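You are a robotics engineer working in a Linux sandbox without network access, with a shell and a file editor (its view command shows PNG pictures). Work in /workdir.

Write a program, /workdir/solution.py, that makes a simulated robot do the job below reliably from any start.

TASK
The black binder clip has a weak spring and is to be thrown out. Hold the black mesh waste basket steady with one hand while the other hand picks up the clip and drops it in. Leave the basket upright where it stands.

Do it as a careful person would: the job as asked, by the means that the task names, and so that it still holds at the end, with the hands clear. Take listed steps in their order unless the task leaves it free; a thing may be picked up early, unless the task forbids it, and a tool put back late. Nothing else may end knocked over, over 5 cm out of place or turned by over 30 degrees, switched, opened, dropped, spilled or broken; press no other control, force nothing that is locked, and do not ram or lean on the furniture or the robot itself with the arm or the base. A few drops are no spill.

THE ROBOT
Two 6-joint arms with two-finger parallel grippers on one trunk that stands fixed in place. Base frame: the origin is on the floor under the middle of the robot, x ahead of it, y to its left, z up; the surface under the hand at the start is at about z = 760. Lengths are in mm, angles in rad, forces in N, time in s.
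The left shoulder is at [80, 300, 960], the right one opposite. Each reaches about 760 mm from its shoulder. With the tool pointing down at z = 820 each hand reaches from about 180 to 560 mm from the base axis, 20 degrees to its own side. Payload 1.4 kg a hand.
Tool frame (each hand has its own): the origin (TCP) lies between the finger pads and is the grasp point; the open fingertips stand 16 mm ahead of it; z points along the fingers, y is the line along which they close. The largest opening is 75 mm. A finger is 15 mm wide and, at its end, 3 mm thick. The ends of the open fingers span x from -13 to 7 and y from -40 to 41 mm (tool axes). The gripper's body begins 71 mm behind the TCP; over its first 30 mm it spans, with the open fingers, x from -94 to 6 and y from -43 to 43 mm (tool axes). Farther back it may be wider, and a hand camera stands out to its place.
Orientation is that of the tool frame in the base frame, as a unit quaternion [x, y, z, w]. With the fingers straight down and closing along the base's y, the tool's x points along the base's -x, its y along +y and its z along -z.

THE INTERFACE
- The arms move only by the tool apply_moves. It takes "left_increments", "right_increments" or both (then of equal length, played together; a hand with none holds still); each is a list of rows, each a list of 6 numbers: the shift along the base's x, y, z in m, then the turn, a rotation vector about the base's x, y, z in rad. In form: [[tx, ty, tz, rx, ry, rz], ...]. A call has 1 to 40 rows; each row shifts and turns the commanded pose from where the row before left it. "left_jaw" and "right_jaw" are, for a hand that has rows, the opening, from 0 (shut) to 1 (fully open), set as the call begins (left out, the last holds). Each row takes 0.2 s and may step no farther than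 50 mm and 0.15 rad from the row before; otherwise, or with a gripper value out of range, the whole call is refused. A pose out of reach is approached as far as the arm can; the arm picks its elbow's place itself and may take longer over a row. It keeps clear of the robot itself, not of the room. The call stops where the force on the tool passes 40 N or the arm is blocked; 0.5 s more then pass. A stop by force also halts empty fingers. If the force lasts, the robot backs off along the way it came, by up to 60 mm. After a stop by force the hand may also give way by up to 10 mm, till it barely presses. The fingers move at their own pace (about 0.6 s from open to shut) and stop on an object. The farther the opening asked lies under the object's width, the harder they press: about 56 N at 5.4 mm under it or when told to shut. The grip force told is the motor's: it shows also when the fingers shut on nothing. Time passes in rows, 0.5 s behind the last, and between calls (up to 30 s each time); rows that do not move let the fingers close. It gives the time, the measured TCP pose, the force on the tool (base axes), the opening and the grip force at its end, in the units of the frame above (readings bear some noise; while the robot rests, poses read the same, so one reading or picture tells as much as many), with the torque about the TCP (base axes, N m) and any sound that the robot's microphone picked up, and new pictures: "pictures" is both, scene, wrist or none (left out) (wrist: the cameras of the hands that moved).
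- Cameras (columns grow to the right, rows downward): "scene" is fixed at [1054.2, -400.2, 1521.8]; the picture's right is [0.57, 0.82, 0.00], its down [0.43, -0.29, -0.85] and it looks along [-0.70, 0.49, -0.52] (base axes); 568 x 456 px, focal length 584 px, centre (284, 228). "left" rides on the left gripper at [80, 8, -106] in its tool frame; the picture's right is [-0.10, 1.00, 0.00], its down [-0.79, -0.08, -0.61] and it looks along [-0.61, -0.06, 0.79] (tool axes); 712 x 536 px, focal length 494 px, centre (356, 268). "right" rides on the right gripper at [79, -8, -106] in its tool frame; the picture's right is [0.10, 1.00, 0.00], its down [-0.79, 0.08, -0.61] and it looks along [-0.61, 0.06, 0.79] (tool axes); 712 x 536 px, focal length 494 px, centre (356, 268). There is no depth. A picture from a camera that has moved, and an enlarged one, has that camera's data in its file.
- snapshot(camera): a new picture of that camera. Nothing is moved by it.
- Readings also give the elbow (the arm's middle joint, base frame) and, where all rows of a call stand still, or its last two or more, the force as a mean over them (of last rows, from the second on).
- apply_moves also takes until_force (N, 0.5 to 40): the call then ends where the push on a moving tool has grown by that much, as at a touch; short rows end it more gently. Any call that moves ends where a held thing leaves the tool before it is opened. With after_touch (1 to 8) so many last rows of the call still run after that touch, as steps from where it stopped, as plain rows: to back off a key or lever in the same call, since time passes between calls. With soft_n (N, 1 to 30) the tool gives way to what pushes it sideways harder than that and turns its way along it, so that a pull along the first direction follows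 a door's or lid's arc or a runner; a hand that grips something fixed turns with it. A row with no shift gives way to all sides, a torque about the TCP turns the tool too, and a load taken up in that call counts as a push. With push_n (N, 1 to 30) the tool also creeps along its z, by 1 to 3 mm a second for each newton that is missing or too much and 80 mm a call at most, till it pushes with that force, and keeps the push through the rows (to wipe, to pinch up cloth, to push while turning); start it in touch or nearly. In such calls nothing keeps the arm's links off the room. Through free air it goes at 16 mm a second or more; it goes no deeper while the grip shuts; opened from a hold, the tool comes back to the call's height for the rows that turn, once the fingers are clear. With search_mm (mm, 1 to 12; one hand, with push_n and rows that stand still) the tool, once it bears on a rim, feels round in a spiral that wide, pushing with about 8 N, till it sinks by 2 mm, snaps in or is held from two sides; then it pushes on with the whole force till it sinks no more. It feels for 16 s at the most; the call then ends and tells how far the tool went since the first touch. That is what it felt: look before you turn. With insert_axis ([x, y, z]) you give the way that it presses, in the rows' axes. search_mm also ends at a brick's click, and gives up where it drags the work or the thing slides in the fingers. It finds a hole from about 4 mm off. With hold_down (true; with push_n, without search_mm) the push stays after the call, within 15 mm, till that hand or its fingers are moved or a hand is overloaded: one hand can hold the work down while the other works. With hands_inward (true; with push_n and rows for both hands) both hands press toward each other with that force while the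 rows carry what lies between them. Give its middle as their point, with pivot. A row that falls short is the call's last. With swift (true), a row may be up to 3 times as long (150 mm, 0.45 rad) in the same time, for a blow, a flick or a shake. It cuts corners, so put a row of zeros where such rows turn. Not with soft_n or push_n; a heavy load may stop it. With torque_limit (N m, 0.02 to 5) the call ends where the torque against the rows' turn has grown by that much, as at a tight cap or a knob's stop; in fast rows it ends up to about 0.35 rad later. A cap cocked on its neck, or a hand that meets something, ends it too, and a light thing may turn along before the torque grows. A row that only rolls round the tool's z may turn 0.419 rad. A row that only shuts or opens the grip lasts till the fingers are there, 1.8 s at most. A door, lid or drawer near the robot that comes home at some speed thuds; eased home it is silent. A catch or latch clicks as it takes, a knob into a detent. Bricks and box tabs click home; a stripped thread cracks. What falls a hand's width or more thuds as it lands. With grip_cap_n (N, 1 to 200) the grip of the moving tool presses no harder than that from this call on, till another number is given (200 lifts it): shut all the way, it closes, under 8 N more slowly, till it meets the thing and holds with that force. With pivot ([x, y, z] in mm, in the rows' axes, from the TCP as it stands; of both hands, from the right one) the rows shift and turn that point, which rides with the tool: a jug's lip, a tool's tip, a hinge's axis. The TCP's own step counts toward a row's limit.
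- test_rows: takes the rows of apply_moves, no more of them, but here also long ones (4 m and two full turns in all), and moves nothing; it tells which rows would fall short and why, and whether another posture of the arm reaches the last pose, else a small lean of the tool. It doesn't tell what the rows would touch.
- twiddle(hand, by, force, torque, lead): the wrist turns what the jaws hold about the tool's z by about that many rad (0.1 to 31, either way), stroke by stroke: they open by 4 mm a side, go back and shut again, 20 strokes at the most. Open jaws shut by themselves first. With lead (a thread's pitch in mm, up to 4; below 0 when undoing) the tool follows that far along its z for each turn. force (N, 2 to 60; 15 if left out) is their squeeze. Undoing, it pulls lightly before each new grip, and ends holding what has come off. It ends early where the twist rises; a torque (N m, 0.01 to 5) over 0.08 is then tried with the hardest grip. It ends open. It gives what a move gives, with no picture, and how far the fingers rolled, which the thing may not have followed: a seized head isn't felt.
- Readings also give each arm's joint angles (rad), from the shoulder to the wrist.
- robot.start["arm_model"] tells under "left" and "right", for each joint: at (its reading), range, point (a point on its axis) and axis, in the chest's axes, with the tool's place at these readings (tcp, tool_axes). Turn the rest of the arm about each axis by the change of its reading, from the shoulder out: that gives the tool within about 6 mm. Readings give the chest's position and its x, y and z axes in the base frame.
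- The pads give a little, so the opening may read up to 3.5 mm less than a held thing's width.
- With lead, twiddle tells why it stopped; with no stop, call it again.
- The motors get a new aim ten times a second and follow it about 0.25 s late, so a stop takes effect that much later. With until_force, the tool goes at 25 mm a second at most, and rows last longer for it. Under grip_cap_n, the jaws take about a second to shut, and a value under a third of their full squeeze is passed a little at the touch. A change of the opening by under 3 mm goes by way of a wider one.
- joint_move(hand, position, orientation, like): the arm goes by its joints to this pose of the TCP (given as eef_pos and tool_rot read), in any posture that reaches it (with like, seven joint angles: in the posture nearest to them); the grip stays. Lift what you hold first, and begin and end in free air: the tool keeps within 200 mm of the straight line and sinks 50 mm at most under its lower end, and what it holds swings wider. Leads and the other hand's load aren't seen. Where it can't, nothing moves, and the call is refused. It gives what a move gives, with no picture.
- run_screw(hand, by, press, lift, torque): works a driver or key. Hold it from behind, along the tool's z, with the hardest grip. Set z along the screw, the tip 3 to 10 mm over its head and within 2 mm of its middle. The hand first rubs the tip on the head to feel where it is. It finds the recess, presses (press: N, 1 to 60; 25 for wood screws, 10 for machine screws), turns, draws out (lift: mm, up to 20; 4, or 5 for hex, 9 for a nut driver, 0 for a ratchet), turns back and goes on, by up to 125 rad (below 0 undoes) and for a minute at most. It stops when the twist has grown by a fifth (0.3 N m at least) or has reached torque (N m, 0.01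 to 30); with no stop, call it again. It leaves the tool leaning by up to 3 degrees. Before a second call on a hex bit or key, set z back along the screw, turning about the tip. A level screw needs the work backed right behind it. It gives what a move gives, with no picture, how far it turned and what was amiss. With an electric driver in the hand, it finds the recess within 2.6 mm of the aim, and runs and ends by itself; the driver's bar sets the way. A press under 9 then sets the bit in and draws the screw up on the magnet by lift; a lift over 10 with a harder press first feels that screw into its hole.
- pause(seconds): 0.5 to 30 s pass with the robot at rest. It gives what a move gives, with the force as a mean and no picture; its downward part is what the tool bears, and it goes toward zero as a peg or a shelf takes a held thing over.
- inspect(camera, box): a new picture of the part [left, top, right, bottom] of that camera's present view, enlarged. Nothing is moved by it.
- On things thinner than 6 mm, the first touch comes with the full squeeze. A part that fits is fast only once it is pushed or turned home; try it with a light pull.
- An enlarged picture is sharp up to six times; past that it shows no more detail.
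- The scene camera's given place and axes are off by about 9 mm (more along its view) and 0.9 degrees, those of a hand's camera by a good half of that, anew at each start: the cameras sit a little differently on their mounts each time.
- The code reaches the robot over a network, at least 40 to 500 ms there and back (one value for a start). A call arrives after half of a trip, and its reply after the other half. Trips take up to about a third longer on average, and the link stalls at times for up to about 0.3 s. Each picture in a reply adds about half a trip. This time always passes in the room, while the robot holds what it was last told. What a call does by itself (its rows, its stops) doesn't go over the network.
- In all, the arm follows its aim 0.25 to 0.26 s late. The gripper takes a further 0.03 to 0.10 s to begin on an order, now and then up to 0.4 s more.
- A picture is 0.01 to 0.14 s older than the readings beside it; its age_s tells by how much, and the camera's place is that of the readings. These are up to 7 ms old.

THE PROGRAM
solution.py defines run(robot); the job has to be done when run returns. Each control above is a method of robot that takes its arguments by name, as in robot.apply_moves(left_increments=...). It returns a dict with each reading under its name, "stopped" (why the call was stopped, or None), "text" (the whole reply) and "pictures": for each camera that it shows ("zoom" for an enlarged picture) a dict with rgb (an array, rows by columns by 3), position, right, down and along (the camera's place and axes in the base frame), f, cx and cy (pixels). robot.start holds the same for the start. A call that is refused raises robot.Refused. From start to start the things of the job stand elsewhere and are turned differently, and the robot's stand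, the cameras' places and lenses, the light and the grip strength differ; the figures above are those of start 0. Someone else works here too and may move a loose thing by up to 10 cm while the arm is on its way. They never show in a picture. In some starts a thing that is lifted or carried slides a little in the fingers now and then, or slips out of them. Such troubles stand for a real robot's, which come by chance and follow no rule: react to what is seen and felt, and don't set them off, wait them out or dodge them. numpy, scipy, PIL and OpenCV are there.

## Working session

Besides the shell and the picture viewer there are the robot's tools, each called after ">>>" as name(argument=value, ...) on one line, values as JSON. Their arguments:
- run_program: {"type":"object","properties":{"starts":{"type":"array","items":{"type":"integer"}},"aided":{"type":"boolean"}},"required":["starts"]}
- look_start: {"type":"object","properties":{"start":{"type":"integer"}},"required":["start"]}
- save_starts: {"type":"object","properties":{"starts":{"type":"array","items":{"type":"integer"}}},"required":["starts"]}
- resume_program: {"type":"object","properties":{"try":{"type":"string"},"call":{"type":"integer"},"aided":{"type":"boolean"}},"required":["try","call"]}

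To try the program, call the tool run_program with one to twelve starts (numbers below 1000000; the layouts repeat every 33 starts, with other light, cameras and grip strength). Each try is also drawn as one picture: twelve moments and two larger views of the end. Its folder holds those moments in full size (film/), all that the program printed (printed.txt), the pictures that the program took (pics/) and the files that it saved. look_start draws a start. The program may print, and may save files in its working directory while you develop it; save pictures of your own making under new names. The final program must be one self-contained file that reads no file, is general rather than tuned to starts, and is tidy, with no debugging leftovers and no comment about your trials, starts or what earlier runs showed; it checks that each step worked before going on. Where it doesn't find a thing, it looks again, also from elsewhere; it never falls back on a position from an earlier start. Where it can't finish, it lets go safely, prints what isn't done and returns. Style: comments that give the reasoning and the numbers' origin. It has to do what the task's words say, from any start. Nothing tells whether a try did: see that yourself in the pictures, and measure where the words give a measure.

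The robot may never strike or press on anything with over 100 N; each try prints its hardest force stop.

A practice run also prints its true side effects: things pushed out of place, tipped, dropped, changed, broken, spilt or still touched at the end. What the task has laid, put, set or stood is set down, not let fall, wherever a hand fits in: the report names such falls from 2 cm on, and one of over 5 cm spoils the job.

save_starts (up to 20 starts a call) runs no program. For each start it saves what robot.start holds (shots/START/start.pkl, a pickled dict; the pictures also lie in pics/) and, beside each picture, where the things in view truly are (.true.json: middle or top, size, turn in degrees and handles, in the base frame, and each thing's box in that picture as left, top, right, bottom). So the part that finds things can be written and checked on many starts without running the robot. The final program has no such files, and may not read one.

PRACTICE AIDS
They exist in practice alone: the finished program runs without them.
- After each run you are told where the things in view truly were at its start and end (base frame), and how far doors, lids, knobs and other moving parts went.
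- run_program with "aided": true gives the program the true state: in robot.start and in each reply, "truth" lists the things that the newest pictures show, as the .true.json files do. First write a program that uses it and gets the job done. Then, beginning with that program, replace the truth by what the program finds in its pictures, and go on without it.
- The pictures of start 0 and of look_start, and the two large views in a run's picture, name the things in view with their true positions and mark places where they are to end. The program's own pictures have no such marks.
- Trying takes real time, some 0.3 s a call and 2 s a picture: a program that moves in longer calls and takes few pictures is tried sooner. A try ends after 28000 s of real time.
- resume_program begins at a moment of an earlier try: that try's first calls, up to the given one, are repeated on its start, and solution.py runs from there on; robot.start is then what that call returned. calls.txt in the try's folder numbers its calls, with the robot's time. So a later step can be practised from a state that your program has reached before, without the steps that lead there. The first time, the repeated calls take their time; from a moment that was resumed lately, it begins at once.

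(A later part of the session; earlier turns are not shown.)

>>> run_program(starts=[2013,2014,2015,2016,2017,2018,2019,2020,2021,2022,2023])

```text
start 2013: the program ran to its end; ended at 387 s after 140 calls; force stops 0; side effects: none; picture: runs/020_start2013/film.png
truly, at the start (base frame, mm): waste paper basket middle [573.0, -105.0, 908.0], turned -135.0 degrees; binder clip middle [630.0, 152.0, 771.0], turned 142.0 degrees; track nine pan knob middle [598.0, 382.0, 678.0], turned to 135.0 degrees (shut 0.0, open 270.0); track six pan knob middle [621.0, 358.0, 678.0], turned to 135.0 degrees (shut 0.0, open 270.0); top c piano key middle [533.0, 459.0, 645.0], turned to -0.0 degrees (shut 0.0, open 3.0); track three pan knob middle [644.0, 334.0, 678.0], turned to 135.0 degrees (shut 0.0, open 270.0); track five pan knob middle [643.0, 379.0, 678.0], turned to 135.0 degrees (shut 0.0, open 270.0); high b piano key middle [542.0, 480.0, 645.0], turned to -0.0 degrees (shut 0.0, open 3.0); high a sharp piano key middle [575.0, 460.0, 652.0], turned to -0.0 degrees (shut 0.0, open 3.0); track two pan knob middle [666.0, 355.0, 678.0], turned to 135.0 degrees (shut 0.0, open 270.0); high a piano key middle [560.0, 497.0, 645.0], turned to -0.0 degrees (shut 0.0, open 3.0); high g sharp piano key middle [594.0, 478.0, 652.0], turned to -0.0 degrees (shut 0.0, open 3.0); tempo dial middle [702.0, -474.0, 991.0], turned to 135.0 degrees (shut 0.0, open 270.0); track one pan knob middle [688.0, 377.0, 678.0], turned to 135.0 degrees (shut 0.0, open 270.0); mouse mat middle [619.0, -37.0, 761.0], turned -137.0 degrees; high g piano key middle [577.0, 514.0, 645.0], turned to -0.0 degrees (shut 0.0, open 3.0)
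truly, at the end (base frame, mm): waste paper basket middle [585.0, -94.0, 908.0], turned -142.0 degrees; binder clip middle [612.0, 97.0, 771.0], turned 140.0 degrees; computer mouse middle [681.0, 34.0, 784.0], turned -122.0 degrees; keyboard right key middle [757.0, 255.0, 778.0], slid to -0.0 (shut 0.0, open 3.0); keyboard down key middle [771.0, 268.0, 778.0], slid to -0.0 (shut 0.0, open 3.0); left mouse button middle [718.0, 23.0, 788.0], slid to -0.0 (shut 0.0, open 1.0); keyboard up key middle [784.0, 254.0, 780.0], slid to -0.0 (shut 0.0, open 3.0); keyboard page down key middle [796.0, 214.0, 783.0], slid to -0.0 (shut 0.0, open 3.0); mouse wheel middle [711.0, 12.0, 789.0], turned to 0.0 degrees (shut 0.0, open 360.0); right mouse button middle [704.0, 1.0, 788.0], slid to -0.0 (shut 0.0, open 1.0); keyboard page up key middle [809.0, 200.0, 784.0], slid to -0.0 (shut 0.0, open 3.0); keyboard left key middle [785.0, 281.0, 778.0], slid to -0.0 (shut 0.0, open 3.0); keyboard end key middle [810.0, 227.0, 783.0], slid to -0.0 (shut 0.0, open 3.0); keyboard home key middle [823.0, 213.0, 784.0], slid to -0.0 (shut 0.0, open 3.0); keyboard pause key middle [826.0, 182.0, 787.0], slid to -0.0 (shut 0.0, open 3.0); keyboard delete key middle [824.0, 240.0, 783.0], slid to -0.0 (shut 0.0, open 3.0)
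truly, parts that move: track nine pan knob turns from 0 (shut) to 270 (open) degrees: 135 at the start, 135 to 135 on the way, 135 at the end; track six pan knob turns from 0 (shut) to 270 (open) degrees: 135 at the start, 135 to 135 on the way, 135 at the end; top c piano key turns from 0 (shut) to 3 (open) degrees: -0 at the start, -0 to -0 on the way, -0 at the end; track three pan knob turns from 0 (shut) to 270 (open) degrees: 135 at the start, 135 to 135 on the way, 135 at the end; track five pan knob turns from 0 (shut) to 270 (open) degrees: 135 at the start, 135 to 135 on the way, 135 at the end; high b piano key turns from 0 (shut) to 3 (open) degrees: -0 at the start, -0 to -0 on the way, -0 at the end; high a sharp piano key turns from 0 (shut) to 3 (open) degrees: -0 at the start, -0 to -0 on the way, -0 at the end; track two pan knob turns from 0 (shut) to 270 (open) degrees: 135 at the start, 135 to 135 on the way, 135 at the end
Not done: the clip is not in the basket, because the clip could not be brought into the basket

start 2014: the program ran to its end; ended at 70 s after 33 calls; force stops 0; side effects: none; picture: runs/020_start2014/film.png
truly, at the start (base frame, mm): waste paper basket middle [486.0, -193.0, 908.0], turned -135.0 degrees; binder clip middle [564.0, 83.0, 771.0], turned -135.0 degrees; console power button middle [658.0, -371.0, 790.0], slid to -0.0 (shut 0.0, open 1.0); track nine pan knob middle [598.0, 382.0, 678.0], turned to 135.0 degrees (shut 0.0, open 270.0); track six pan knob middle [621.0, 358.0, 678.0], turned to 135.0 degrees (shut 0.0, open 270.0); top c piano key middle [533.0, 459.0, 645.0], turned to -0.0 degrees (shut 0.0, open 3.0); track eight pan knob middle [620.0, 403.0, 678.0], turned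 to 135.0 degrees (shut 0.0, open 270.0); track three pan knob middle [644.0, 334.0, 678.0], turned to 135.0 degrees (shut 0.0, open 270.0); track five pan knob middle [643.0, 379.0, 678.0], turned to 135.0 degrees (shut 0.0, open 270.0); high b piano key middle [542.0, 480.0, 645.0], turned to -0.0 degrees (shut 0.0, open 3.0); high a sharp piano key middle [575.0, 460.0, 652.0], turned to -0.0 degrees (shut 0.0, open 3.0); track two pan knob middle [666.0, 355.0, 678.0], turned to 135.0 degrees (shut 0.0, open 270.0); track seven pan knob middle [643.0, 424.0, 678.0], turned to 135.0 degrees (shut 0.0, open 270.0); mouse mat middle [532.0, -124.0, 761.0], turned -137.0 degrees; tempo dial middle [702.0, -474.0, 991.0], turned to 135.0 degrees (shut 0.0, open 270.0); high a piano key middle [560.0, 497.0, 645.0], turned to -0.0 degrees (shut 0.0, open 3.0)
truly, at the end (base frame, mm): waste paper basket middle [488.0, -191.0, 908.0], turned -134.0 degrees; binder clip middle [521.0, -195.0, 775.0], turned -139.0 degrees; tempo dial middle [702.0, -474.0, 991.0], turned to 135.0 degrees (shut 0.0, open 270.0); mouse mat middle [532.0, -124.0, 761.0], turned -137.0 degrees; right mouse button middle [616.0, -87.0, 788.0], slid to -0.0 (shut 0.0, open 1.0); computer mouse middle [593.0, -54.0, 784.0], turned -122.0 degrees; mouse wheel middle [623.0, -75.0, 789.0], turned to -0.0 degrees (shut 0.0, open 360.0); drum click button middle [777.0, -357.0, 967.0], slid to -0.0 (shut 0.0, open 1.0); drum pad eight middle [745.0, -507.0, 1013.0], slid to -0.0 (shut 0.0, open 1.0); left mouse button middle [631.0, -64.0, 788.0], slid to -0.0 (shut 0.0, open 1.0); drum solo button middle [791.0, -370.0, 979.0], slid to -0.0 (shut 0.0, open 1.0); drum pad seven middle [772.0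, -478.0, 1013.0], slid to -0.0 (shut 0.0, open 1.0); drum undo button middle [798.0, -334.0, 967.0], slid to -0.0 (shut 0.0, open 1.0); drum bass button middle [806.0, -383.0, 990.0], slid to -0.0 (shut 0.0, open 1.0); drum pad six middle [799.0, -449.0, 1013.0], slid to -0.0 (shut 0.0, open 1.0); drum pad sixteen middle [768.0, -529.0, 1032.0], slid to -0.0 (shut 0.0, open 1.0)
truly, parts that move: console power button slides from 0 (shut) to 1 (open) mm: -0 at the start, -0 to -0 on the way, -0 at the end; track nine pan knob turns from 0 (shut) to 270 (open) degrees: 135 at the start, 135 to 135 on the way, 135 at the end; track six pan knob turns from 0 (shut) to 270 (open) degrees: 135 at the start, 135 to 135 on the way, 135 at the end; top c piano key turns from 0 (shut) to 3 (open) degrees: -0 at the start, -0 to -0 on the way, -0 at the end; track eight pan knob turns from 0 (shut) to 270 (open) degrees: 135 at the start, 135 to 135 on the way, 135 at the end; track three pan knob turns from 0 (shut) to 270 (open) degrees: 135 at the start, 135 to 135 on the way, 135 at the end; track five pan knob turns from 0 (shut) to 270 (open) degrees: 135 at the start, 135 to 135 on the way, 135 at the end; high b piano key turns from 0 (shut) to 3 (open) degrees: -0 at the start, -0 to -0 on the way, -0 at the end
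The clip is in the basket.

start 2015: the program ran to its end; ended at 106 s after 43 calls; force stops 0; side effects: none; picture: runs/020_start2015/film.png
truly, at the start (base frame, mm): waste paper basket middle [472.0, -133.0, 908.0], turned -135.0 degrees; binder clip middle [545.0, 125.0, 771.0], turned 140.0 degrees; track nine pan knob middle [633.0, 346.0, 678.0], turned to 135.0 degrees (shut 0.0, open 270.0); top c piano key middle [568.0, 424.0, 645.0], turned to -0.0 degrees (shut 0.0, open 3.0); high b piano key middle [577.0, 445.0, 645.0], turned to -0.0 degrees (shut 0.0, open 3.0); track six pan knob middle [656.0, 322.0, 678.0], turned to 135.0 degrees (shut 0.0, open 270.0); track eight pan knob middle [656.0, 368.0, 678.0], turned to 135.0 degrees (shut 0.0, open 270.0); high a sharp piano key middle [611.0, 425.0, 652.0], turned to -0.0 degrees (shut 0.0, open 3.0); mouse mat middle [518.0, -64.0, 761.0], turned -137.0 degrees; high a piano key middle [595.0, 461.0, 645.0], turned to -0.0 degrees (shut 0.0, open 3.0); track three pan knob middle [679.0, 299.0, 678.0], turned to 135.0 degrees (shut 0.0, open 270.0); track five pan knob middle [679.0, 344.0, 678.0], turned to 135.0 degrees (shut 0.0, open 270.0); high g sharp piano key middle [629.0, 443.0, 652.0], turned to -0.0 degrees (shut 0.0, open 3.0); track seven pan knob middle [678.0, 389.0, 678.0], turned to 135.0 degrees (shut 0.0, open 270.0); computer mouse middle [580.0, 6.0, 784.0], turned -122.0 degrees; high g piano key middle [613.0, 478.0, 645.0], turned to -0.0 degrees (shut 0.0, open 3.0)
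truly, at the end (base frame, mm): waste paper basket middle [477.0, -127.0, 908.0], turned -140.0 degrees; binder clip middle [465.0, -141.0, 775.0], turned -139.0 degrees; mouse mat middle [519.0, -64.0, 761.0], turned -137.0 degrees; tempo dial middle [737.0, -510.0, 991.0], turned to 135.0 degrees (shut 0.0, open 270.0); computer mouse middle [581.0, 6.0, 784.0], turned -122.0 degrees; right mouse button middle [604.0, -28.0, 788.0], slid to -0.0 (shut 0.0, open 1.0); mouse wheel middle [611.0, -16.0, 789.0], turned to 0.0 degrees (shut 0.0, open 360.0); drum click button middle [812.0, -392.0, 967.0], slid to -0.0 (shut 0.0, open 1.0); left mouse button middle [618.0, -5.0, 788.0], slid to -0.0 (shut 0.0, open 1.0); drum undo button middle [833.0, -370.0, 967.0], slid to -0.0 (shut 0.0, open 1.0); drum solo button middle [827.0, -406.0, 979.0], slid to -0.0 (shut 0.0, open 1.0)
truly, parts that move: track nine pan knob turns from 0 (shut) to 270 (open) degrees: 135 at the start, 135 to 135 on the way, 135 at the end; top c piano key turns from 0 (shut) to 3 (open) degrees: -0 at the start, -0 to -0 on the way, -0 at the end; high b piano key turns from 0 (shut) to 3 (open) degrees: -0 at the start, -0 to -0 on the way, -0 at the end; track six pan knob turns from 0 (shut) to 270 (open) degrees: 135 at the start, 135 to 135 on the way, 135 at the end; track eight pan knob turns from 0 (shut) to 270 (open) degrees: 135 at the start, 135 to 135 on the way, 135 at the end; high a sharp piano key turns from 0 (shut) to 3 (open) degrees: -0 at the start, -0 to -0 on the way, -0 at the end; high a piano key turns from 0 (shut) to 3 (open) degrees: -0 at the start, -0 to -0 on the way, -0 at the end; track three pan knob turns from 0 (shut) to 270 (open) degrees: 135 at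 the start, 135 to 135 on the way, 135 at the end
The clip is in the basket.

start 2016: the program ran to its end; ended at 72 s after 31 calls; force stops 0; side effects: none; picture: runs/020_start2016/film.png
truly, at the start (base frame, mm): waste paper basket middle [532.0, 117.0, 908.0], turned -91.0 degrees; binder clip middle [397.0, 346.0, 771.0], turned -5.0 degrees; computer mouse middle [507.0, 293.0, 784.0], turned -77.0 degrees; left mouse button middle [541.0, 312.0, 788.0], slid to -0.0 (shut 0.0, open 1.0); mouse wheel middle [544.0, 299.0, 789.0], turned to 0.0 degrees (shut 0.0, open 360.0); right mouse button middle [547.0, 286.0, 788.0], slid to -0.0 (shut 0.0, open 1.0); mouse mat middle [514.0, 200.0, 761.0], turned -91.0 degrees
truly, at the end (base frame, mm): waste paper basket middle [532.0, 119.0, 908.0], turned -88.0 degrees; binder clip middle [571.0, 107.0, 775.0], turned -123.0 degrees; computer mouse middle [507.0, 293.0, 784.0], turned -77.0 degrees; mouse mat middle [514.0, 200.0, 761.0], turned -91.0 degrees; tempo dial middle [882.0, 161.0, 991.0], turned to 135.0 degrees (shut 0.0, open 270.0); drum pad eight middle [935.0, 168.0, 1013.0], slid to -0.0 (shut 0.0, open 1.0)
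truly, parts that move: left mouse button slides from 0 (shut) to 1 (open) mm: -0 at the start, -0 to -0 on the way, -0 at the end; mouse wheel turns from 0 (shut) to 360 (open) degrees: 0 at the start, 0 to 0 on the way, 0 at the end; right mouse button slides from 0 (shut) to 1 (open) mm: -0 at the start, -0 to -0 on the way, -0 at the end; tempo dial turns from 0 (shut) to 270 (open) degrees: 135 at the start, 135 to 135 on the way, 135 at the end; drum pad eight slides from 0 (shut) to 1 (open) mm: -0 at the start, -0 to -0 on the way, -0 at the end; drum click button slides from 0 (shut) to 1 (open) mm: -0 at the start, -0 to -0 on the way, -0 at the end; drum pad seven slides from 0 (shut) to 1 (open) mm: -0 at the start, -0 to -0 on the way, -0 at the end; drum solo button slides from 0 (shut) to 1 (open) mm: -0 at the start, -0 to -0 on the way, -0 at the end
The clip is in the basket.

start 2017: the program ran to its end; ended at 74 s after 33 calls; force stops 0; side effects: none; picture: runs/020_start2017/film.png
truly, at the start (base frame, mm): waste paper basket middle [445.0, -163.0, 908.0], turned -135.0 degrees; binder clip middle [561.0, 88.0, 771.0], turned -136.0 degrees; console power button middle [623.0, -336.0, 790.0], slid to -0.0 (shut 0.0, open 1.0); track three pan knob middle [608.0, 369.0, 678.0], turned to 135.0 degrees (shut 0.0, open 270.0); tempo dial middle [667.0, -439.0, 991.0], turned to 135.0 degrees (shut 0.0, open 270.0); top c piano key middle [497.0, 494.0, 645.0], turned to -0.0 degrees (shut 0.0, open 3.0); track two pan knob middle [631.0, 391.0, 678.0], turned to 135.0 degrees (shut 0.0, open 270.0); high a sharp piano key middle [540.0, 496.0, 652.0], turned to -0.0 degrees (shut 0.0, open 3.0); high b piano key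 middle [506.0, 515.0, 645.0], turned to -0.0 degrees (shut 0.0, open 3.0); console eject button middle [683.0, -272.0, 790.0], slid to -0.0 (shut 0.0, open 1.0); high g sharp piano key middle [559.0, 514.0, 652.0], turned to -0.0 degrees (shut 0.0, open 3.0); mouse mat middle [491.0, -94.0, 761.0], turned -137.0 degrees; high a piano key middle [524.0, 532.0, 645.0], turned to -0.0 degrees (shut 0.0, open 3.0); drum pad eight middle [710.0, -472.0, 1013.0], slid to -0.0 (shut 0.0, open 1.0); computer mouse middle [553.0, -23.0, 784.0], turned -122.0 degrees; foam wedge middle [731.0, -413.0, 963.0], turned -133.0 degrees
truly, at the end (base frame, mm): waste paper basket middle [447.0, -164.0, 908.0], turned -133.0 degrees; binder clip middle [468.0, -153.0, 775.0], turned -150.0 degrees; tempo dial middle [667.0, -439.0, 991.0], turned to 135.0 degrees (shut 0.0, open 270.0); drum pad eight middle [710.0, -472.0, 1013.0], slid to -0.0 (shut 0.0, open 1.0); drum pad seven middle [737.0, -443.0, 1013.0], slid to -0.0 (shut 0.0, open 1.0); drum pad sixteen middle [733.0, -494.0, 1032.0], slid to -0.0 (shut 0.0, open 1.0); drum pad fifteen middle [760.0, -464.0, 1032.0], slid to -0.0 (shut 0.0, open 1.0); right studio speaker middle [530.0, -771.0, 1141.0], turned -172.0 degrees; drum pad six middle [764.0, -413.0, 1013.0], slid to -0.0 (shut 0.0, open 1.0); drum click button middle [742.0, -322.0, 967.0], slid to -0.0 (shut 0.0, open 1.0); foam wedge middle [731.0, -413.0, 963.0], turned -133.0 degrees; isolation pad middle [524.0, -766.0, 1000.0], turned -172.0 degrees; mouse mat middle [491.0, -94.0, 761.0], turned -136.0 degrees; drum solo button middle [756.0, -335.0, 979.0], slid to -0.0 (shut 0.0, open 1.0); console power button middle [623.0, -336.0, 790.0], slid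 to -0.0 (shut 0.0, open 1.0); computer mouse middle [553.0, -23.0, 784.0], turned -122.0 degrees
truly, parts that move: console power button slides from 0 (shut) to 1 (open) mm: -0 at the start, -0 to -0 on the way, -0 at the end; track three pan knob turns from 0 (shut) to 270 (open) degrees: 135 at the start, 135 to 135 on the way, 135 at the end; tempo dial turns from 0 (shut) to 270 (open) degrees: 135 at the start, 135 to 135 on the way, 135 at the end; top c piano key turns from 0 (shut) to 3 (open) degrees: -0 at the start, -0 to -0 on the way, -0 at the end; track two pan knob turns from 0 (shut) to 270 (open) degrees: 135 at the start, 135 to 135 on the way, 135 at the end; high a sharp piano key turns from 0 (shut) to 3 (open) degrees: -0 at the start, -0 to -0 on the way, -0 at the end; high b piano key turns from 0 (shut) to 3 (open) degrees: -0 at the start, -0 to -0 on the way, -0 at the end; console eject button slides from 0 (shut) to 1 (open) mm: -0 at the start, -0 to -0 on the way, -0 at the end
The clip is in the basket.

start 2018: the program ran to its end; ended at 84 s after 38 calls; force stops 0; side effects: none; picture: runs/020_start2018/film.png
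truly, at the start (base frame, mm): waste paper basket middle [581.0, -27.0, 908.0], turned -135.0 degrees; binder clip middle [622.0, 205.0, 771.0], turned -50.0 degrees; console power button middle [623.0, -336.0, 790.0], slid to -0.0 (shut 0.0, open 1.0); track nine pan knob middle [563.0, 417.0, 678.0], turned to 135.0 degrees (shut 0.0, open 270.0); track six pan knob middle [586.0, 393.0, 678.0], turned to 135.0 degrees (shut 0.0, open 270.0); console eject button middle [683.0, -272.0, 790.0], slid to -0.0 (shut 0.0, open 1.0); track three pan knob middle [608.0, 369.0, 678.0], turned to 135.0 degrees (shut 0.0, open 270.0); track eight pan knob middle [585.0, 438.0, 678.0], turned to 135.0 degrees (shut 0.0, open 270.0); track five pan knob middle [608.0, 415.0, 678.0], turned to 135.0 degrees (shut 0.0, open 270.0); top c piano key middle [497.0, 494.0, 645.0], turned to -0.0 degrees (shut 0.0, open 3.0); track two pan knob middle [631.0, 391.0, 678.0], turned to 135.0 degrees (shut 0.0, open 270.0); track seven pan knob middle [607.0, 460.0, 678.0], turned to 135.0 degrees (shut 0.0, open 270.0); high a sharp piano key middle [540.0, 496.0, 652.0], turned to -0.0 degrees (shut 0.0, open 3.0); high b piano key middle [506.0, 515.0, 645.0], turned to -0.0 degrees (shut 0.0, open 3.0); track four pan knob middle [630.0, 436.0, 678.0], turned to 135.0 degrees (shut 0.0, open 270.0); keyboard right key middle [722.0, 290.0, 778.0], slid to -0.0 (shut 0.0, open 3.0)
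truly, at the end (base frame, mm): waste paper basket middle [581.0, -25.0, 908.0], turned -135.0 degrees; binder clip middle [625.0, -34.0, 775.0], turned -116.0 degrees; drum pad controller middle [795.0, -360.0, 992.0], turned -133.0 degrees; drum copy button middle [854.0, -257.0, 990.0], slid to -0.0 (shut 0.0, open 1.0); drum pad four middle [818.0, -354.0, 1013.0], slid to -0.0 (shut 0.0, open 1.0); drum pad three middle [845.0, -325.0, 1013.0], slid to -0.0 (shut 0.0, open 1.0); drum mute button middle [876.0, -234.0, 990.0], slid to -0.0 (shut 0.0, open 1.0); drum pad two middle [873.0, -296.0, 1013.0], slid to -0.0 (shut 0.0, open 1.0); drum pad twelve middle [842.0, -376.0, 1032.0], slid to -0.0 (shut 0.0, open 1.0); drum pad eleven middle [869.0, -347.0, 1032.0], slid to -0.0 (shut 0.0, open 1.0); drum pad one middle [900.0, -266.0, 1013.0], slid to -0.0 (shut 0.0, open 1.0); drum pad ten middle [896.0, -318.0, 1032.0], slid to -0.0 (shut 0.0, open 1.0); drum pad nine middle [923.0, -288.0, 1032.0], slid to -0.0 (shut 0.0, open 1.0); monitor power button middle [960.0, -197.0, 997.0], slid to -0.0 (shut 0.0, open 1.0); monitor input button middle [984.0, -182.0, 997.0], slid to -0.0 (shut 0.0, open 1.0); mouse mat middle [627.0, 42.0, 761.0], turned -137.0 degrees
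truly, parts that move: console power button slides from 0 (shut) to 1 (open) mm: -0 at the start, -0 to -0 on the way, -0 at the end; track nine pan knob turns from 0 (shut) to 270 (open) degrees: 135 at the start, 135 to 135 on the way, 135 at the end; track six pan knob turns from 0 (shut) to 270 (open) degrees: 135 at the start, 135 to 135 on the way, 135 at the end; console eject button slides from 0 (shut) to 1 (open) mm: -0 at the start, -0 to -0 on the way, -0 at the end; track three pan knob turns from 0 (shut) to 270 (open) degrees: 135 at the start, 135 to 135 on the way, 135 at the end; track eight pan knob turns from 0 (shut) to 270 (open) degrees: 135 at the start, 135 to 135 on the way, 135 at the end; track five pan knob turns from 0 (shut) to 270 (open) degrees: 135 at the start, 135 to 135 on the way, 135 at the end; top c piano key turns from 0 (shut) to 3 (open) degrees: -0 at the start, -0 to -0 on the way, -0 at the end
The clip is in the basket.

start 2019: the program ran to its end; ended at 73 s after 34 calls; force stops 0; side effects: none; picture: runs/020_start2019/film.png
truly, at the start (base frame, mm): waste paper basket middle [581.0, -98.0, 908.0], turned -135.0 degrees; binder clip middle [659.0, 178.0, 771.0], turned -135.0 degrees; track nine pan knob middle [633.0, 417.0, 678.0], turned to 135.0 degrees (shut 0.0, open 270.0); track six pan knob middle [656.0, 393.0, 678.0], turned to 135.0 degrees (shut 0.0, open 270.0); top c piano key middle [568.0, 494.0, 645.0], turned to -0.0 degrees (shut 0.0, open 3.0); track three pan knob middle [679.0, 369.0, 678.0], turned to 135.0 degrees (shut 0.0, open 270.0); track eight pan knob middle [656.0, 438.0, 678.0], turned to 135.0 degrees (shut 0.0, open 270.0); track five pan knob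 middle [679.0, 415.0, 678.0], turned to 135.0 degrees (shut 0.0, open 270.0); high b piano key middle [577.0, 515.0, 645.0], turned to -0.0 degrees (shut 0.0, open 3.0); high a sharp piano key middle [611.0, 496.0, 652.0], turned to -0.0 degrees (shut 0.0, open 3.0); mouse mat middle [627.0, -29.0, 761.0], turned -137.0 degrees; track two pan knob middle [701.0, 391.0, 678.0], turned to 135.0 degrees (shut 0.0, open 270.0); track seven pan knob middle [678.0, 460.0, 678.0], turned to 135.0 degrees (shut 0.0, open 270.0); high a piano key middle [595.0, 532.0, 645.0], turned to -0.0 degrees (shut 0.0, open 3.0); track four pan knob middle [701.0, 436.0, 678.0], turned to 135.0 degrees (shut 0.0, open 270.0); high g sharp piano key middle [629.0, 514.0, 652.0], turned to -0.0 degrees (shut 0.0, open 3.0)
truly, at the end (base frame, mm): waste paper basket middle [573.0, -94.0, 908.0], turned -129.0 degrees; binder clip middle [574.0, -89.0, 775.0], turned -112.0 degrees; tempo dial middle [737.0, -439.0, 991.0], turned to 135.0 degrees (shut 0.0, open 270.0); drum click button middle [812.0, -322.0, 967.0], slid to -0.0 (shut 0.0, open 1.0); drum solo button middle [827.0, -335.0, 979.0], slid to -0.0 (shut 0.0, open 1.0); drum undo button middle [833.0, -299.0, 967.0], slid to -0.0 (shut 0.0, open 1.0); drum bass button middle [841.0, -348.0, 990.0], slid to -0.0 (shut 0.0, open 1.0); drum kit button middle [848.0, -312.0, 979.0], slid to -0.0 (shut 0.0, open 1.0); drum pad eight middle [780.0, -472.0, 1013.0], slid to -0.0 (shut 0.0, open 1.0); drum pad seven middle [808.0, -443.0, 1013.0], slid to -0.0 (shut 0.0, open 1.0); drum erase button middle [854.0, -276.0, 967.0], slid to -0.0 (shut 0.0, open 1.0); drum pad six middle [835.0, -413.0, 1013.0], slid to -0.0 (shut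 0.0, open 1.0); drum drums button middle [862.0, -325.0, 990.0], slid to -0.0 (shut 0.0, open 1.0); drum hold button middle [869.0, -289.0, 979.0], slid to -0.0 (shut 0.0, open 1.0); drum pad five middle [862.0, -384.0, 1013.0], slid to -0.0 (shut 0.0, open 1.0); drum pad controller middle [866.0, -360.0, 992.0], turned -133.0 degrees
truly, parts that move: track nine pan knob turns from 0 (shut) to 270 (open) degrees: 135 at the start, 135 to 135 on the way, 135 at the end; track six pan knob turns from 0 (shut) to 270 (open) degrees: 135 at the start, 135 to 135 on the way, 135 at the end; top c piano key turns from 0 (shut) to 3 (open) degrees: -0 at the start, -0 to -0 on the way, -0 at the end; track three pan knob turns from 0 (shut) to 270 (open) degrees: 135 at the start, 135 to 135 on the way, 135 at the end; track eight pan knob turns from 0 (shut) to 270 (open) degrees: 135 at the start, 135 to 135 on the way, 135 at the end; track five pan knob turns from 0 (shut) to 270 (open) degrees: 135 at the start, 135 to 135 on the way, 135 at the end; high b piano key turns from 0 (shut) to 3 (open) degrees: -0 at the start, -0 to -0 on the way, -0 at the end; high a sharp piano key turns from 0 (shut) to 3 (open) degrees: -0 at the start, -0 to -0 on the way, -0 at the end
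The clip is in the basket.

start 2020: the program ran to its end; ended at 72 s after 32 calls; force stops 0; side effects: none; picture: runs/020_start2020/film.png
truly, at the start (base frame, mm): waste paper basket middle [433.0, -245.0, 908.0], turned -135.0 degrees; binder clip middle [498.0, 8.0, 771.0], turned 160.0 degrees
truly, at the end (base frame, mm): waste paper basket middle [443.0, -246.0, 908.0], turned -141.0 degrees; binder clip middle [479.0, -238.0, 769.0], turned 65.0 degrees; tempo dial middle [702.0, -474.0, 991.0], turned to 135.0 degrees (shut 0.0, open 270.0); right studio speaker middle [566.0, -807.0, 1141.0], turned -172.0 degrees; isolation pad middle [559.0, -802.0, 1000.0], turned -172.0 degrees; drum pad eight middle [745.0, -507.0, 1013.0], slid to -0.0 (shut 0.0, open 1.0); mouse mat middle [480.0, -177.0, 761.0], turned -137.0 degrees; computer mouse middle [542.0, -107.0, 784.0], turned -122.0 degrees; right mouse button middle [564.0, -140.0, 788.0], slid to -0.0 (shut 0.0, open 1.0); drum pad sixteen middle [768.0, -529.0, 1032.0], slid to -0.0 (shut 0.0, open 1.0); drum pad seven middle [772.0, -478.0, 1013.0], slid to -0.0 (shut 0.0, open 1.0); left mouse button middle [579.0, -117.0, 788.0], slid to -0.0 (shut 0.0, open 1.0); drum pad fifteen middle [796.0, -500.0, 1032.0], slid to -0.0 (shut 0.0, open 1.0)
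truly, parts that move: tempo dial turns from 0 (shut) to 270 (open) degrees: 135 at the start, 135 to 135 on the way, 135 at the end; drum click button slides from 0 (shut) to 1 (open) mm: -0 at the start, -0 to -0 on the way, -0 at the end; drum solo button slides from 0 (shut) to 1 (open) mm: -0 at the start, -0 to -0 on the way, -0 at the end; console power button slides from 0 (shut) to 1 (open) mm: -0 at the start, -0 to -0 on the way, -0 at the end; drum undo button slides from 0 (shut) to 1 (open) mm: -0 at the start, -0 to -0 on the way, -0 at the end; drum kit button slides from 0 (shut) to 1 (open) mm: -0 at the start, -0 to -0 on the way, -0 at the end; drum pad eight slides from 0 (shut) to 1 (open) mm: -0 at the start, -0 to -0 on the way, -0 at the end; drum pad seven slides from 0 (shut) to 1 (open) mm: -0 at the start, -0 to -0 on the way, -0 at the end
The clip is in the basket.

start 2021: the program ran to its end; ended at 68 s after 31 calls; force stops 0; side effects: none; picture: runs/020_start2021/film.png
truly, at the start (base frame, mm): waste paper basket middle [628.0, -110.0, 908.0], turned -90.0 degrees; binder clip middle [488.0, 140.0, 771.0], turned -90.0 degrees; track nine pan knob middle [403.0, 343.0, 678.0], turned to 135.0 degrees (shut 0.0, open 270.0); track six pan knob middle [436.0, 342.0, 678.0], turned to 135.0 degrees (shut 0.0, open 270.0); track eight pan knob middle [404.0, 374.0, 678.0], turned to 135.0 degrees (shut 0.0, open 270.0); track five pan knob middle [437.0, 373.0, 678.0], turned to 135.0 degrees (shut 0.0, open 270.0); track three pan knob middle [469.0, 341.0, 678.0], turned to 135.0 degrees (shut 0.0, open 270.0); track two pan knob middle [470.0, 372.0, 678.0], turned to 135.0 degrees (shut 0.0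, open 270.0); track seven pan knob middle [404.0, 405.0, 678.0], turned to 135.0 degrees (shut 0.0, open 270.0); track four pan knob middle [437.0, 404.0, 678.0], turned to 135.0 degrees (shut 0.0, open 270.0); track one pan knob middle [470.0, 403.0, 678.0], turned to 135.0 degrees (shut 0.0, open 270.0); keyboard right key middle [605.0, 366.0, 778.0], slid to -0.0 (shut 0.0, open 3.0); keyboard down key middle [606.0, 385.0, 778.0], slid to -0.0 (shut 0.0, open 3.0); volume fader middle [408.0, 443.0, 676.0], slid to 9.0 (shut 0.0, open 40.0); high a sharp piano key middle [331.0, 382.0, 652.0], turned to -0.0 degrees (shut 0.0, open 3.0); keyboard left key middle [607.0, 404.0, 778.0], slid to -0.0 (shut 0.0, open 3.0)
truly, at the end (base frame, mm): waste paper basket middle [629.0, -109.0, 908.0], turned -91.0 degrees; binder clip middle [597.0, -57.0, 792.0], turned -119.0 degrees; right mouse button middle [645.0, 57.0, 788.0], slid to -0.0 (shut 0.0, open 1.0); computer mouse middle [605.0, 64.0, 784.0], turned -77.0 degrees; left mouse button middle [639.0, 83.0, 788.0], slid to -0.0 (shut 0.0, open 1.0); mouse mat middle [612.0, -29.0, 761.0], turned -91.0 degrees
truly, parts that move: track nine pan knob turns from 0 (shut) to 270 (open) degrees: 135 at the start, 135 to 135 on the way, 135 at the end; track six pan knob turns from 0 (shut) to 270 (open) degrees: 135 at the start, 135 to 135 on the way, 135 at the end; track eight pan knob turns from 0 (shut) to 270 (open) degrees: 135 at the start, 135 to 135 on the way, 135 at the end; track five pan knob turns from 0 (shut) to 270 (open) degrees: 135 at the start, 135 to 135 on the way, 135 at the end; track three pan knob turns from 0 (shut) to 270 (open) degrees: 135 at the start, 135 to 135 on the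 way, 135 at the end; track two pan knob turns from 0 (shut) to 270 (open) degrees: 135 at the start, 135 to 135 on the way, 135 at the end; track seven pan knob turns from 0 (shut) to 270 (open) degrees: 135 at the start, 135 to 135 on the way, 135 at the end; track four pan knob turns from 0 (shut) to 270 (open) degrees: 135 at the start, 135 to 135 on the way, 135 at the end
The clip is in the basket.
Not finished cleanly: the basket is not seen upright in its place

start 2022: the program ran to its end; ended at 71 s after 33 calls; force stops 0; side effects: none; picture: runs/020_start2022/film.png
truly, at the start (base frame, mm): waste paper basket middle [416.0, -262.0, 908.0], turned -135.0 degrees; binder clip middle [451.0, -38.0, 771.0], turned -68.0 degrees; mouse mat middle [462.0, -194.0, 761.0], turned -137.0 degrees
truly, at the end (base frame, mm): waste paper basket middle [426.0, -260.0, 908.0], turned -141.0 degrees; binder clip middle [431.0, -247.0, 775.0], turned -136.0 degrees; mouse mat middle [462.0, -194.0, 761.0], turned -137.0 degrees; right studio speaker middle [566.0, -807.0, 1141.0], turned -172.0 degrees; computer mouse middle [524.0, -123.0, 784.0], turned -122.0 degrees; tempo dial middle [702.0, -474.0, 991.0], turned to 135.0 degrees (shut 0.0, open 270.0); right mouse button middle [547.0, -156.0, 788.0], slid to -0.0 (shut 0.0, open 1.0); isolation pad middle [559.0, -802.0, 1000.0], turned -172.0 degrees; mouse wheel middle [554.0, -145.0, 789.0], turned to 0.0 degrees (shut 0.0, open 360.0); left mouse button middle [561.0, -134.0, 788.0], slid to -0.0 (shut 0.0, open 1.0); drum pad eight middle [745.0, -507.0, 1013.0], slid to -0.0 (shut 0.0, open 1.0)
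truly, parts that move: tempo dial turns from 0 (shut) to 270 (open) degrees: 135 at the start, 135 to 135 on the way, 135 at the end; drum click button slides from 0 (shut) to 1 (open) mm: -0 at the start, -0 to -0 on the way, -0 at the end; console power button slides from 0 (shut) to 1 (open) mm: -0 at the start, -0 to -0 on the way, -0 at the end; drum pad eight slides from 0 (shut) to 1 (open) mm: -0 at the start, -0 to -0 on the way, -0 at the end; drum pad seven slides from 0 (shut) to 1 (open) mm: -0 at the start, -0 to -0 on the way, -0 at the end; drum pad sixteen slides from 0 (shut) to 1 (open) mm: -0 at the start, -0 to -0 on the way, -0 at the end; drum pad fifteen slides from 0 (shut) to 1 (open) mm: -0 at the start, -0 to -0 on the way, -0 at the end; drum pad six slides from 0 (shut) to 1 (open) mm: -0 at the start, -0 to -0 on the way, -0 at the end
The clip is in the basket.

start 2023: the program ran to its end; ended at 86 s after 32 calls; force stops 0; side effects: none; picture: runs/020_start2023/film.png
truly, at the start (base frame, mm): waste paper basket middle [437.0, -171.0, 908.0], turned -135.0 degrees; binder clip middle [471.0, 54.0, 771.0], turned -31.0 degrees; track three pan knob middle [644.0, 405.0, 678.0], turned to 135.0 degrees (shut 0.0, open 270.0); tempo dial middle [702.0, -403.0, 991.0], turned to 135.0 degrees (shut 0.0, open 270.0); mouse mat middle [483.0, -103.0, 761.0], turned -137.0 degrees; top c piano key middle [533.0, 530.0, 645.0], turned to -0.0 degrees (shut 0.0, open 3.0); high a sharp piano key middle [575.0, 531.0, 652.0], turned to -0.0 degrees (shut 0.0, open 3.0); high b piano key middle [542.0, 551.0, 645.0], turned to -0.0 degrees (shut 0.0, open 3.0); computer mouse middle [544.0, -32.0, 784.0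], turned -122.0 degrees; isolation pad middle [559.0, -731.0, 1000.0], turned -172.0 degrees; high a piano key middle [560.0, 567.0, 645.0], turned to -0.0 degrees (shut 0.0, open 3.0); high g sharp piano key middle [594.0, 549.0, 652.0], turned to -0.0 degrees (shut 0.0, open 3.0); drum pad eight middle [745.0, -437.0, 1013.0], slid to -0.0 (shut 0.0, open 1.0); left mouse button middle [582.0, -42.0, 788.0], slid to -0.0 (shut 0.0, open 1.0); right mouse button middle [567.0, -65.0, 788.0], slid to -0.0 (shut 0.0, open 1.0); foam wedge middle [767.0, -378.0, 963.0], turned -133.0 degrees
truly, at the end (base frame, mm): waste paper basket middle [440.0, -167.0, 908.0], turned -132.0 degrees; binder clip middle [402.0, -98.0, 781.0], turned -140.0 degrees; tempo dial middle [702.0, -403.0, 991.0], turned to 135.0 degrees (shut 0.0, open 270.0); mouse mat middle [483.0, -103.0, 761.0], turned -137.0 degrees; computer mouse middle [544.0, -32.0, 784.0], turned -122.0 degrees; right mouse button middle [567.0, -65.0, 788.0], slid to -0.0 (shut 0.0, open 1.0); left mouse button middle [582.0, -42.0, 788.0], slid to -0.0 (shut 0.0, open 1.0); drum pad eight middle [745.0, -437.0, 1013.0], slid to -0.0 (shut 0.0, open 1.0); drum pad seven middle [772.0, -407.0, 1013.0], slid to -0.0 (shut 0.0, open 1.0); drum click button middle [777.0, -286.0, 967.0], slid to -0.0 (shut 0.0, open 1.0); drum pad sixteen middle [768.0, -458.0, 1032.0], slid to -0.0 (shut 0.0, open 1.0); drum solo button middle [791.0, -300.0, 979.0], slid to -0.0 (shut 0.0, open 1.0); drum pad six middle [799.0, -378.0, 1013.0], slid to -0.0 (shut 0.0, open 1.0); drum bass button middle [806.0, -313.0, 990.0], slid to -0.0 (shut 0.0, open 1.0); drum pad fifteen middle [796.0, -429.0, 1032.0], slid to -0.0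 (shut 0.0, open 1.0); drum undo button middle [798.0, -264.0, 967.0], slid to -0.0 (shut 0.0, open 1.0)
truly, parts that move: track three pan knob turns from 0 (shut) to 270 (open) degrees: 135 at the start, 135 to 135 on the way, 135 at the end; tempo dial turns from 0 (shut) to 270 (open) degrees: 135 at the start, 135 to 135 on the way, 135 at the end; top c piano key turns from 0 (shut) to 3 (open) degrees: -0 at the start, -0 to -0 on the way, -0 at the end; high a sharp piano key turns from 0 (shut) to 3 (open) degrees: -0 at the start, -0 to -0 on the way, -0 at the end; high b piano key turns from 0 (shut) to 3 (open) degrees: -0 at the start, -0 to -0 on the way, -0 at the end; high a piano key turns from 0 (shut) to 3 (open) degrees: -0 at the start, -0 to -0 on the way, -0 at the end; high g sharp piano key turns from 0 (shut) to 3 (open) degrees: -0 at the start, -0 to -0 on the way, -0 at the end; drum pad eight slides from 0 (shut) to 1 (open) mm: -0 at the start, -0 to -0 on the way, -0 at the end
The clip is in the basket.
```

```bash
cd /workdir && md5sum solution.py && ls runs | tail -15 && ls runs/020_start2013 && cat runs/020_start2013/printed.txt && cat runs/020_start2013/calls.txt | cut -c1-220 | head -150
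```

```text
542c3c6a82b127ebe10f97515fea04a4  solution.py
019_start1009
019_start1012
019_start1019
019_start1020
020_start2013
020_start2014
020_start2015
020_start2016
020_start2017
020_start2018
020_start2019
020_start2020
020_start2021
020_start2022
020_start2023
calls.txt
film
film.png
pics
printed.txt
solution.py
Not done: the clip is not in the basket, because the clip could not be brought into the basket
1 0.1 s snapshot
2 3.5 s snapshot
3 6.9 s inspect
4 12.6 s apply_moves
5 12.7 s snapshot
6 14.2 s apply_moves
7 16.9 s apply_moves
8 16.9 s snapshot
9 18.6 s apply_moves
10 22.7 s apply_moves
11 22.8 s snapshot
12 24.6 s apply_moves
13 31.2 s apply_moves
14 32.6 s apply_moves
15 37.1 s apply_moves
16 37.9 s apply_moves
17 41.4 s apply_moves
18 42.2 s apply_moves
19 45.1 s apply_moves
20 45.9 s apply_moves
21 47.6 s inspect
22 48.1 s inspect
23 53.6 s apply_moves
24 54.5 s apply_moves
25 60.2 s apply_moves
26 61.0 s apply_moves
27 67.3 s apply_moves
28 68.1 s apply_moves
29 69.8 s apply_moves
30 70.9 s inspect
31 79.2 s apply_moves
32 80.0 s apply_moves
33 81.0 s inspect
34 81.6 s inspect
35 82.1 s inspect
36 89.2 s apply_moves
37 90.0 s apply_moves
38 96.7 s apply_moves
39 97.5 s apply_moves
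40 103.4 s apply_moves
41 104.2 s apply_moves
42 106.0 s apply_moves
43 107.0 s inspect
44 112.9 s apply_moves
45 113.7 s apply_moves
46 119.4 s apply_moves
47 120.2 s apply_moves
48 126.4 s apply_moves
49 127.2 s apply_moves
50 129.2 s apply_moves
51 130.1 s inspect
52 138.6 s apply_moves
53 139.4 s apply_moves
54 140.8 s inspect
55 141.3 s inspect
56 141.8 s inspect
57 149.0 s apply_moves
58 149.8 s apply_moves
59 156.2 s apply_moves
60 157.1 s apply_moves
61 163.4 s apply_moves
62 164.2 s apply_moves
63 166.2 s apply_moves
64 167.5 s inspect
65 173.5 s apply_moves
66 174.3 s apply_moves
67 180.5 s apply_moves
68 181.3 s apply_moves
69 187.5 s apply_moves
70 188.3 s apply_moves
71 190.5 s apply_moves
72 191.6 s inspect
73 200.0 s apply_moves
74 200.8 s apply_moves
75 202.2 s inspect
76 202.8 s inspect
77 203.3 s inspect
78 210.3 s apply_moves
79 211.2 s apply_moves
80 217.4 s apply_moves
81 218.2 s apply_moves
82 224.7 s apply_moves
83 225.5 s apply_moves
84 227.6 s apply_moves
85 229.0 s inspect
86 234.9 s apply_moves
87 235.8 s apply_moves
88 241.7 s apply_moves
89 242.5 s apply_moves
90 248.8 s apply_moves
91 249.6 s apply_moves
92 251.7 s apply_moves
93 252.8 s inspect
94 261.4 s apply_moves
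95 262.2 s apply_moves
96 263.6 s inspect
97 264.1 s inspect
98 264.6 s inspect
99 271.8 s apply_moves
100 272.6 s apply_moves
101 279.5 s apply_moves
102 280.3 s apply_moves
103 287.1 s apply_moves
104 287.9 s apply_moves
105 289.7 s apply_moves
106 290.9 s inspect
107 296.7 s apply_moves
108 297.5 s apply_moves
109 304.1 s apply_moves
110 304.9 s apply_moves
111 311.4 s apply_moves
112 312.1 s apply_moves
113 314.1 s apply_moves
114 315.4 s inspect
115 324.1 s apply_moves
116 324.9 s apply_moves
117 326.5 s inspect
118 326.9 s inspect
119 327.5 s inspect
120 334.6 s apply_moves
121 335.4 s apply_moves
122 342.2 s apply_moves
123 343.0 s apply_moves
124 349.1 s apply_moves
125 349.9 s apply_moves
126 351.9 s apply_moves
127 353.4 s inspect
128 359.1 s apply_moves
129 359.9 s apply_moves
130 366.1 s apply_moves
131 366.9 s apply_moves
132 373.6 s apply_moves
133 374.4 s apply_moves
134 376.5 s apply_moves
135 377.6 s inspect
136 380.1 s apply_moves
137 381.7 s apply_moves
138 384.4 s apply_moves
139 386.4 s apply_moves
140 386.5 s snapshot
```

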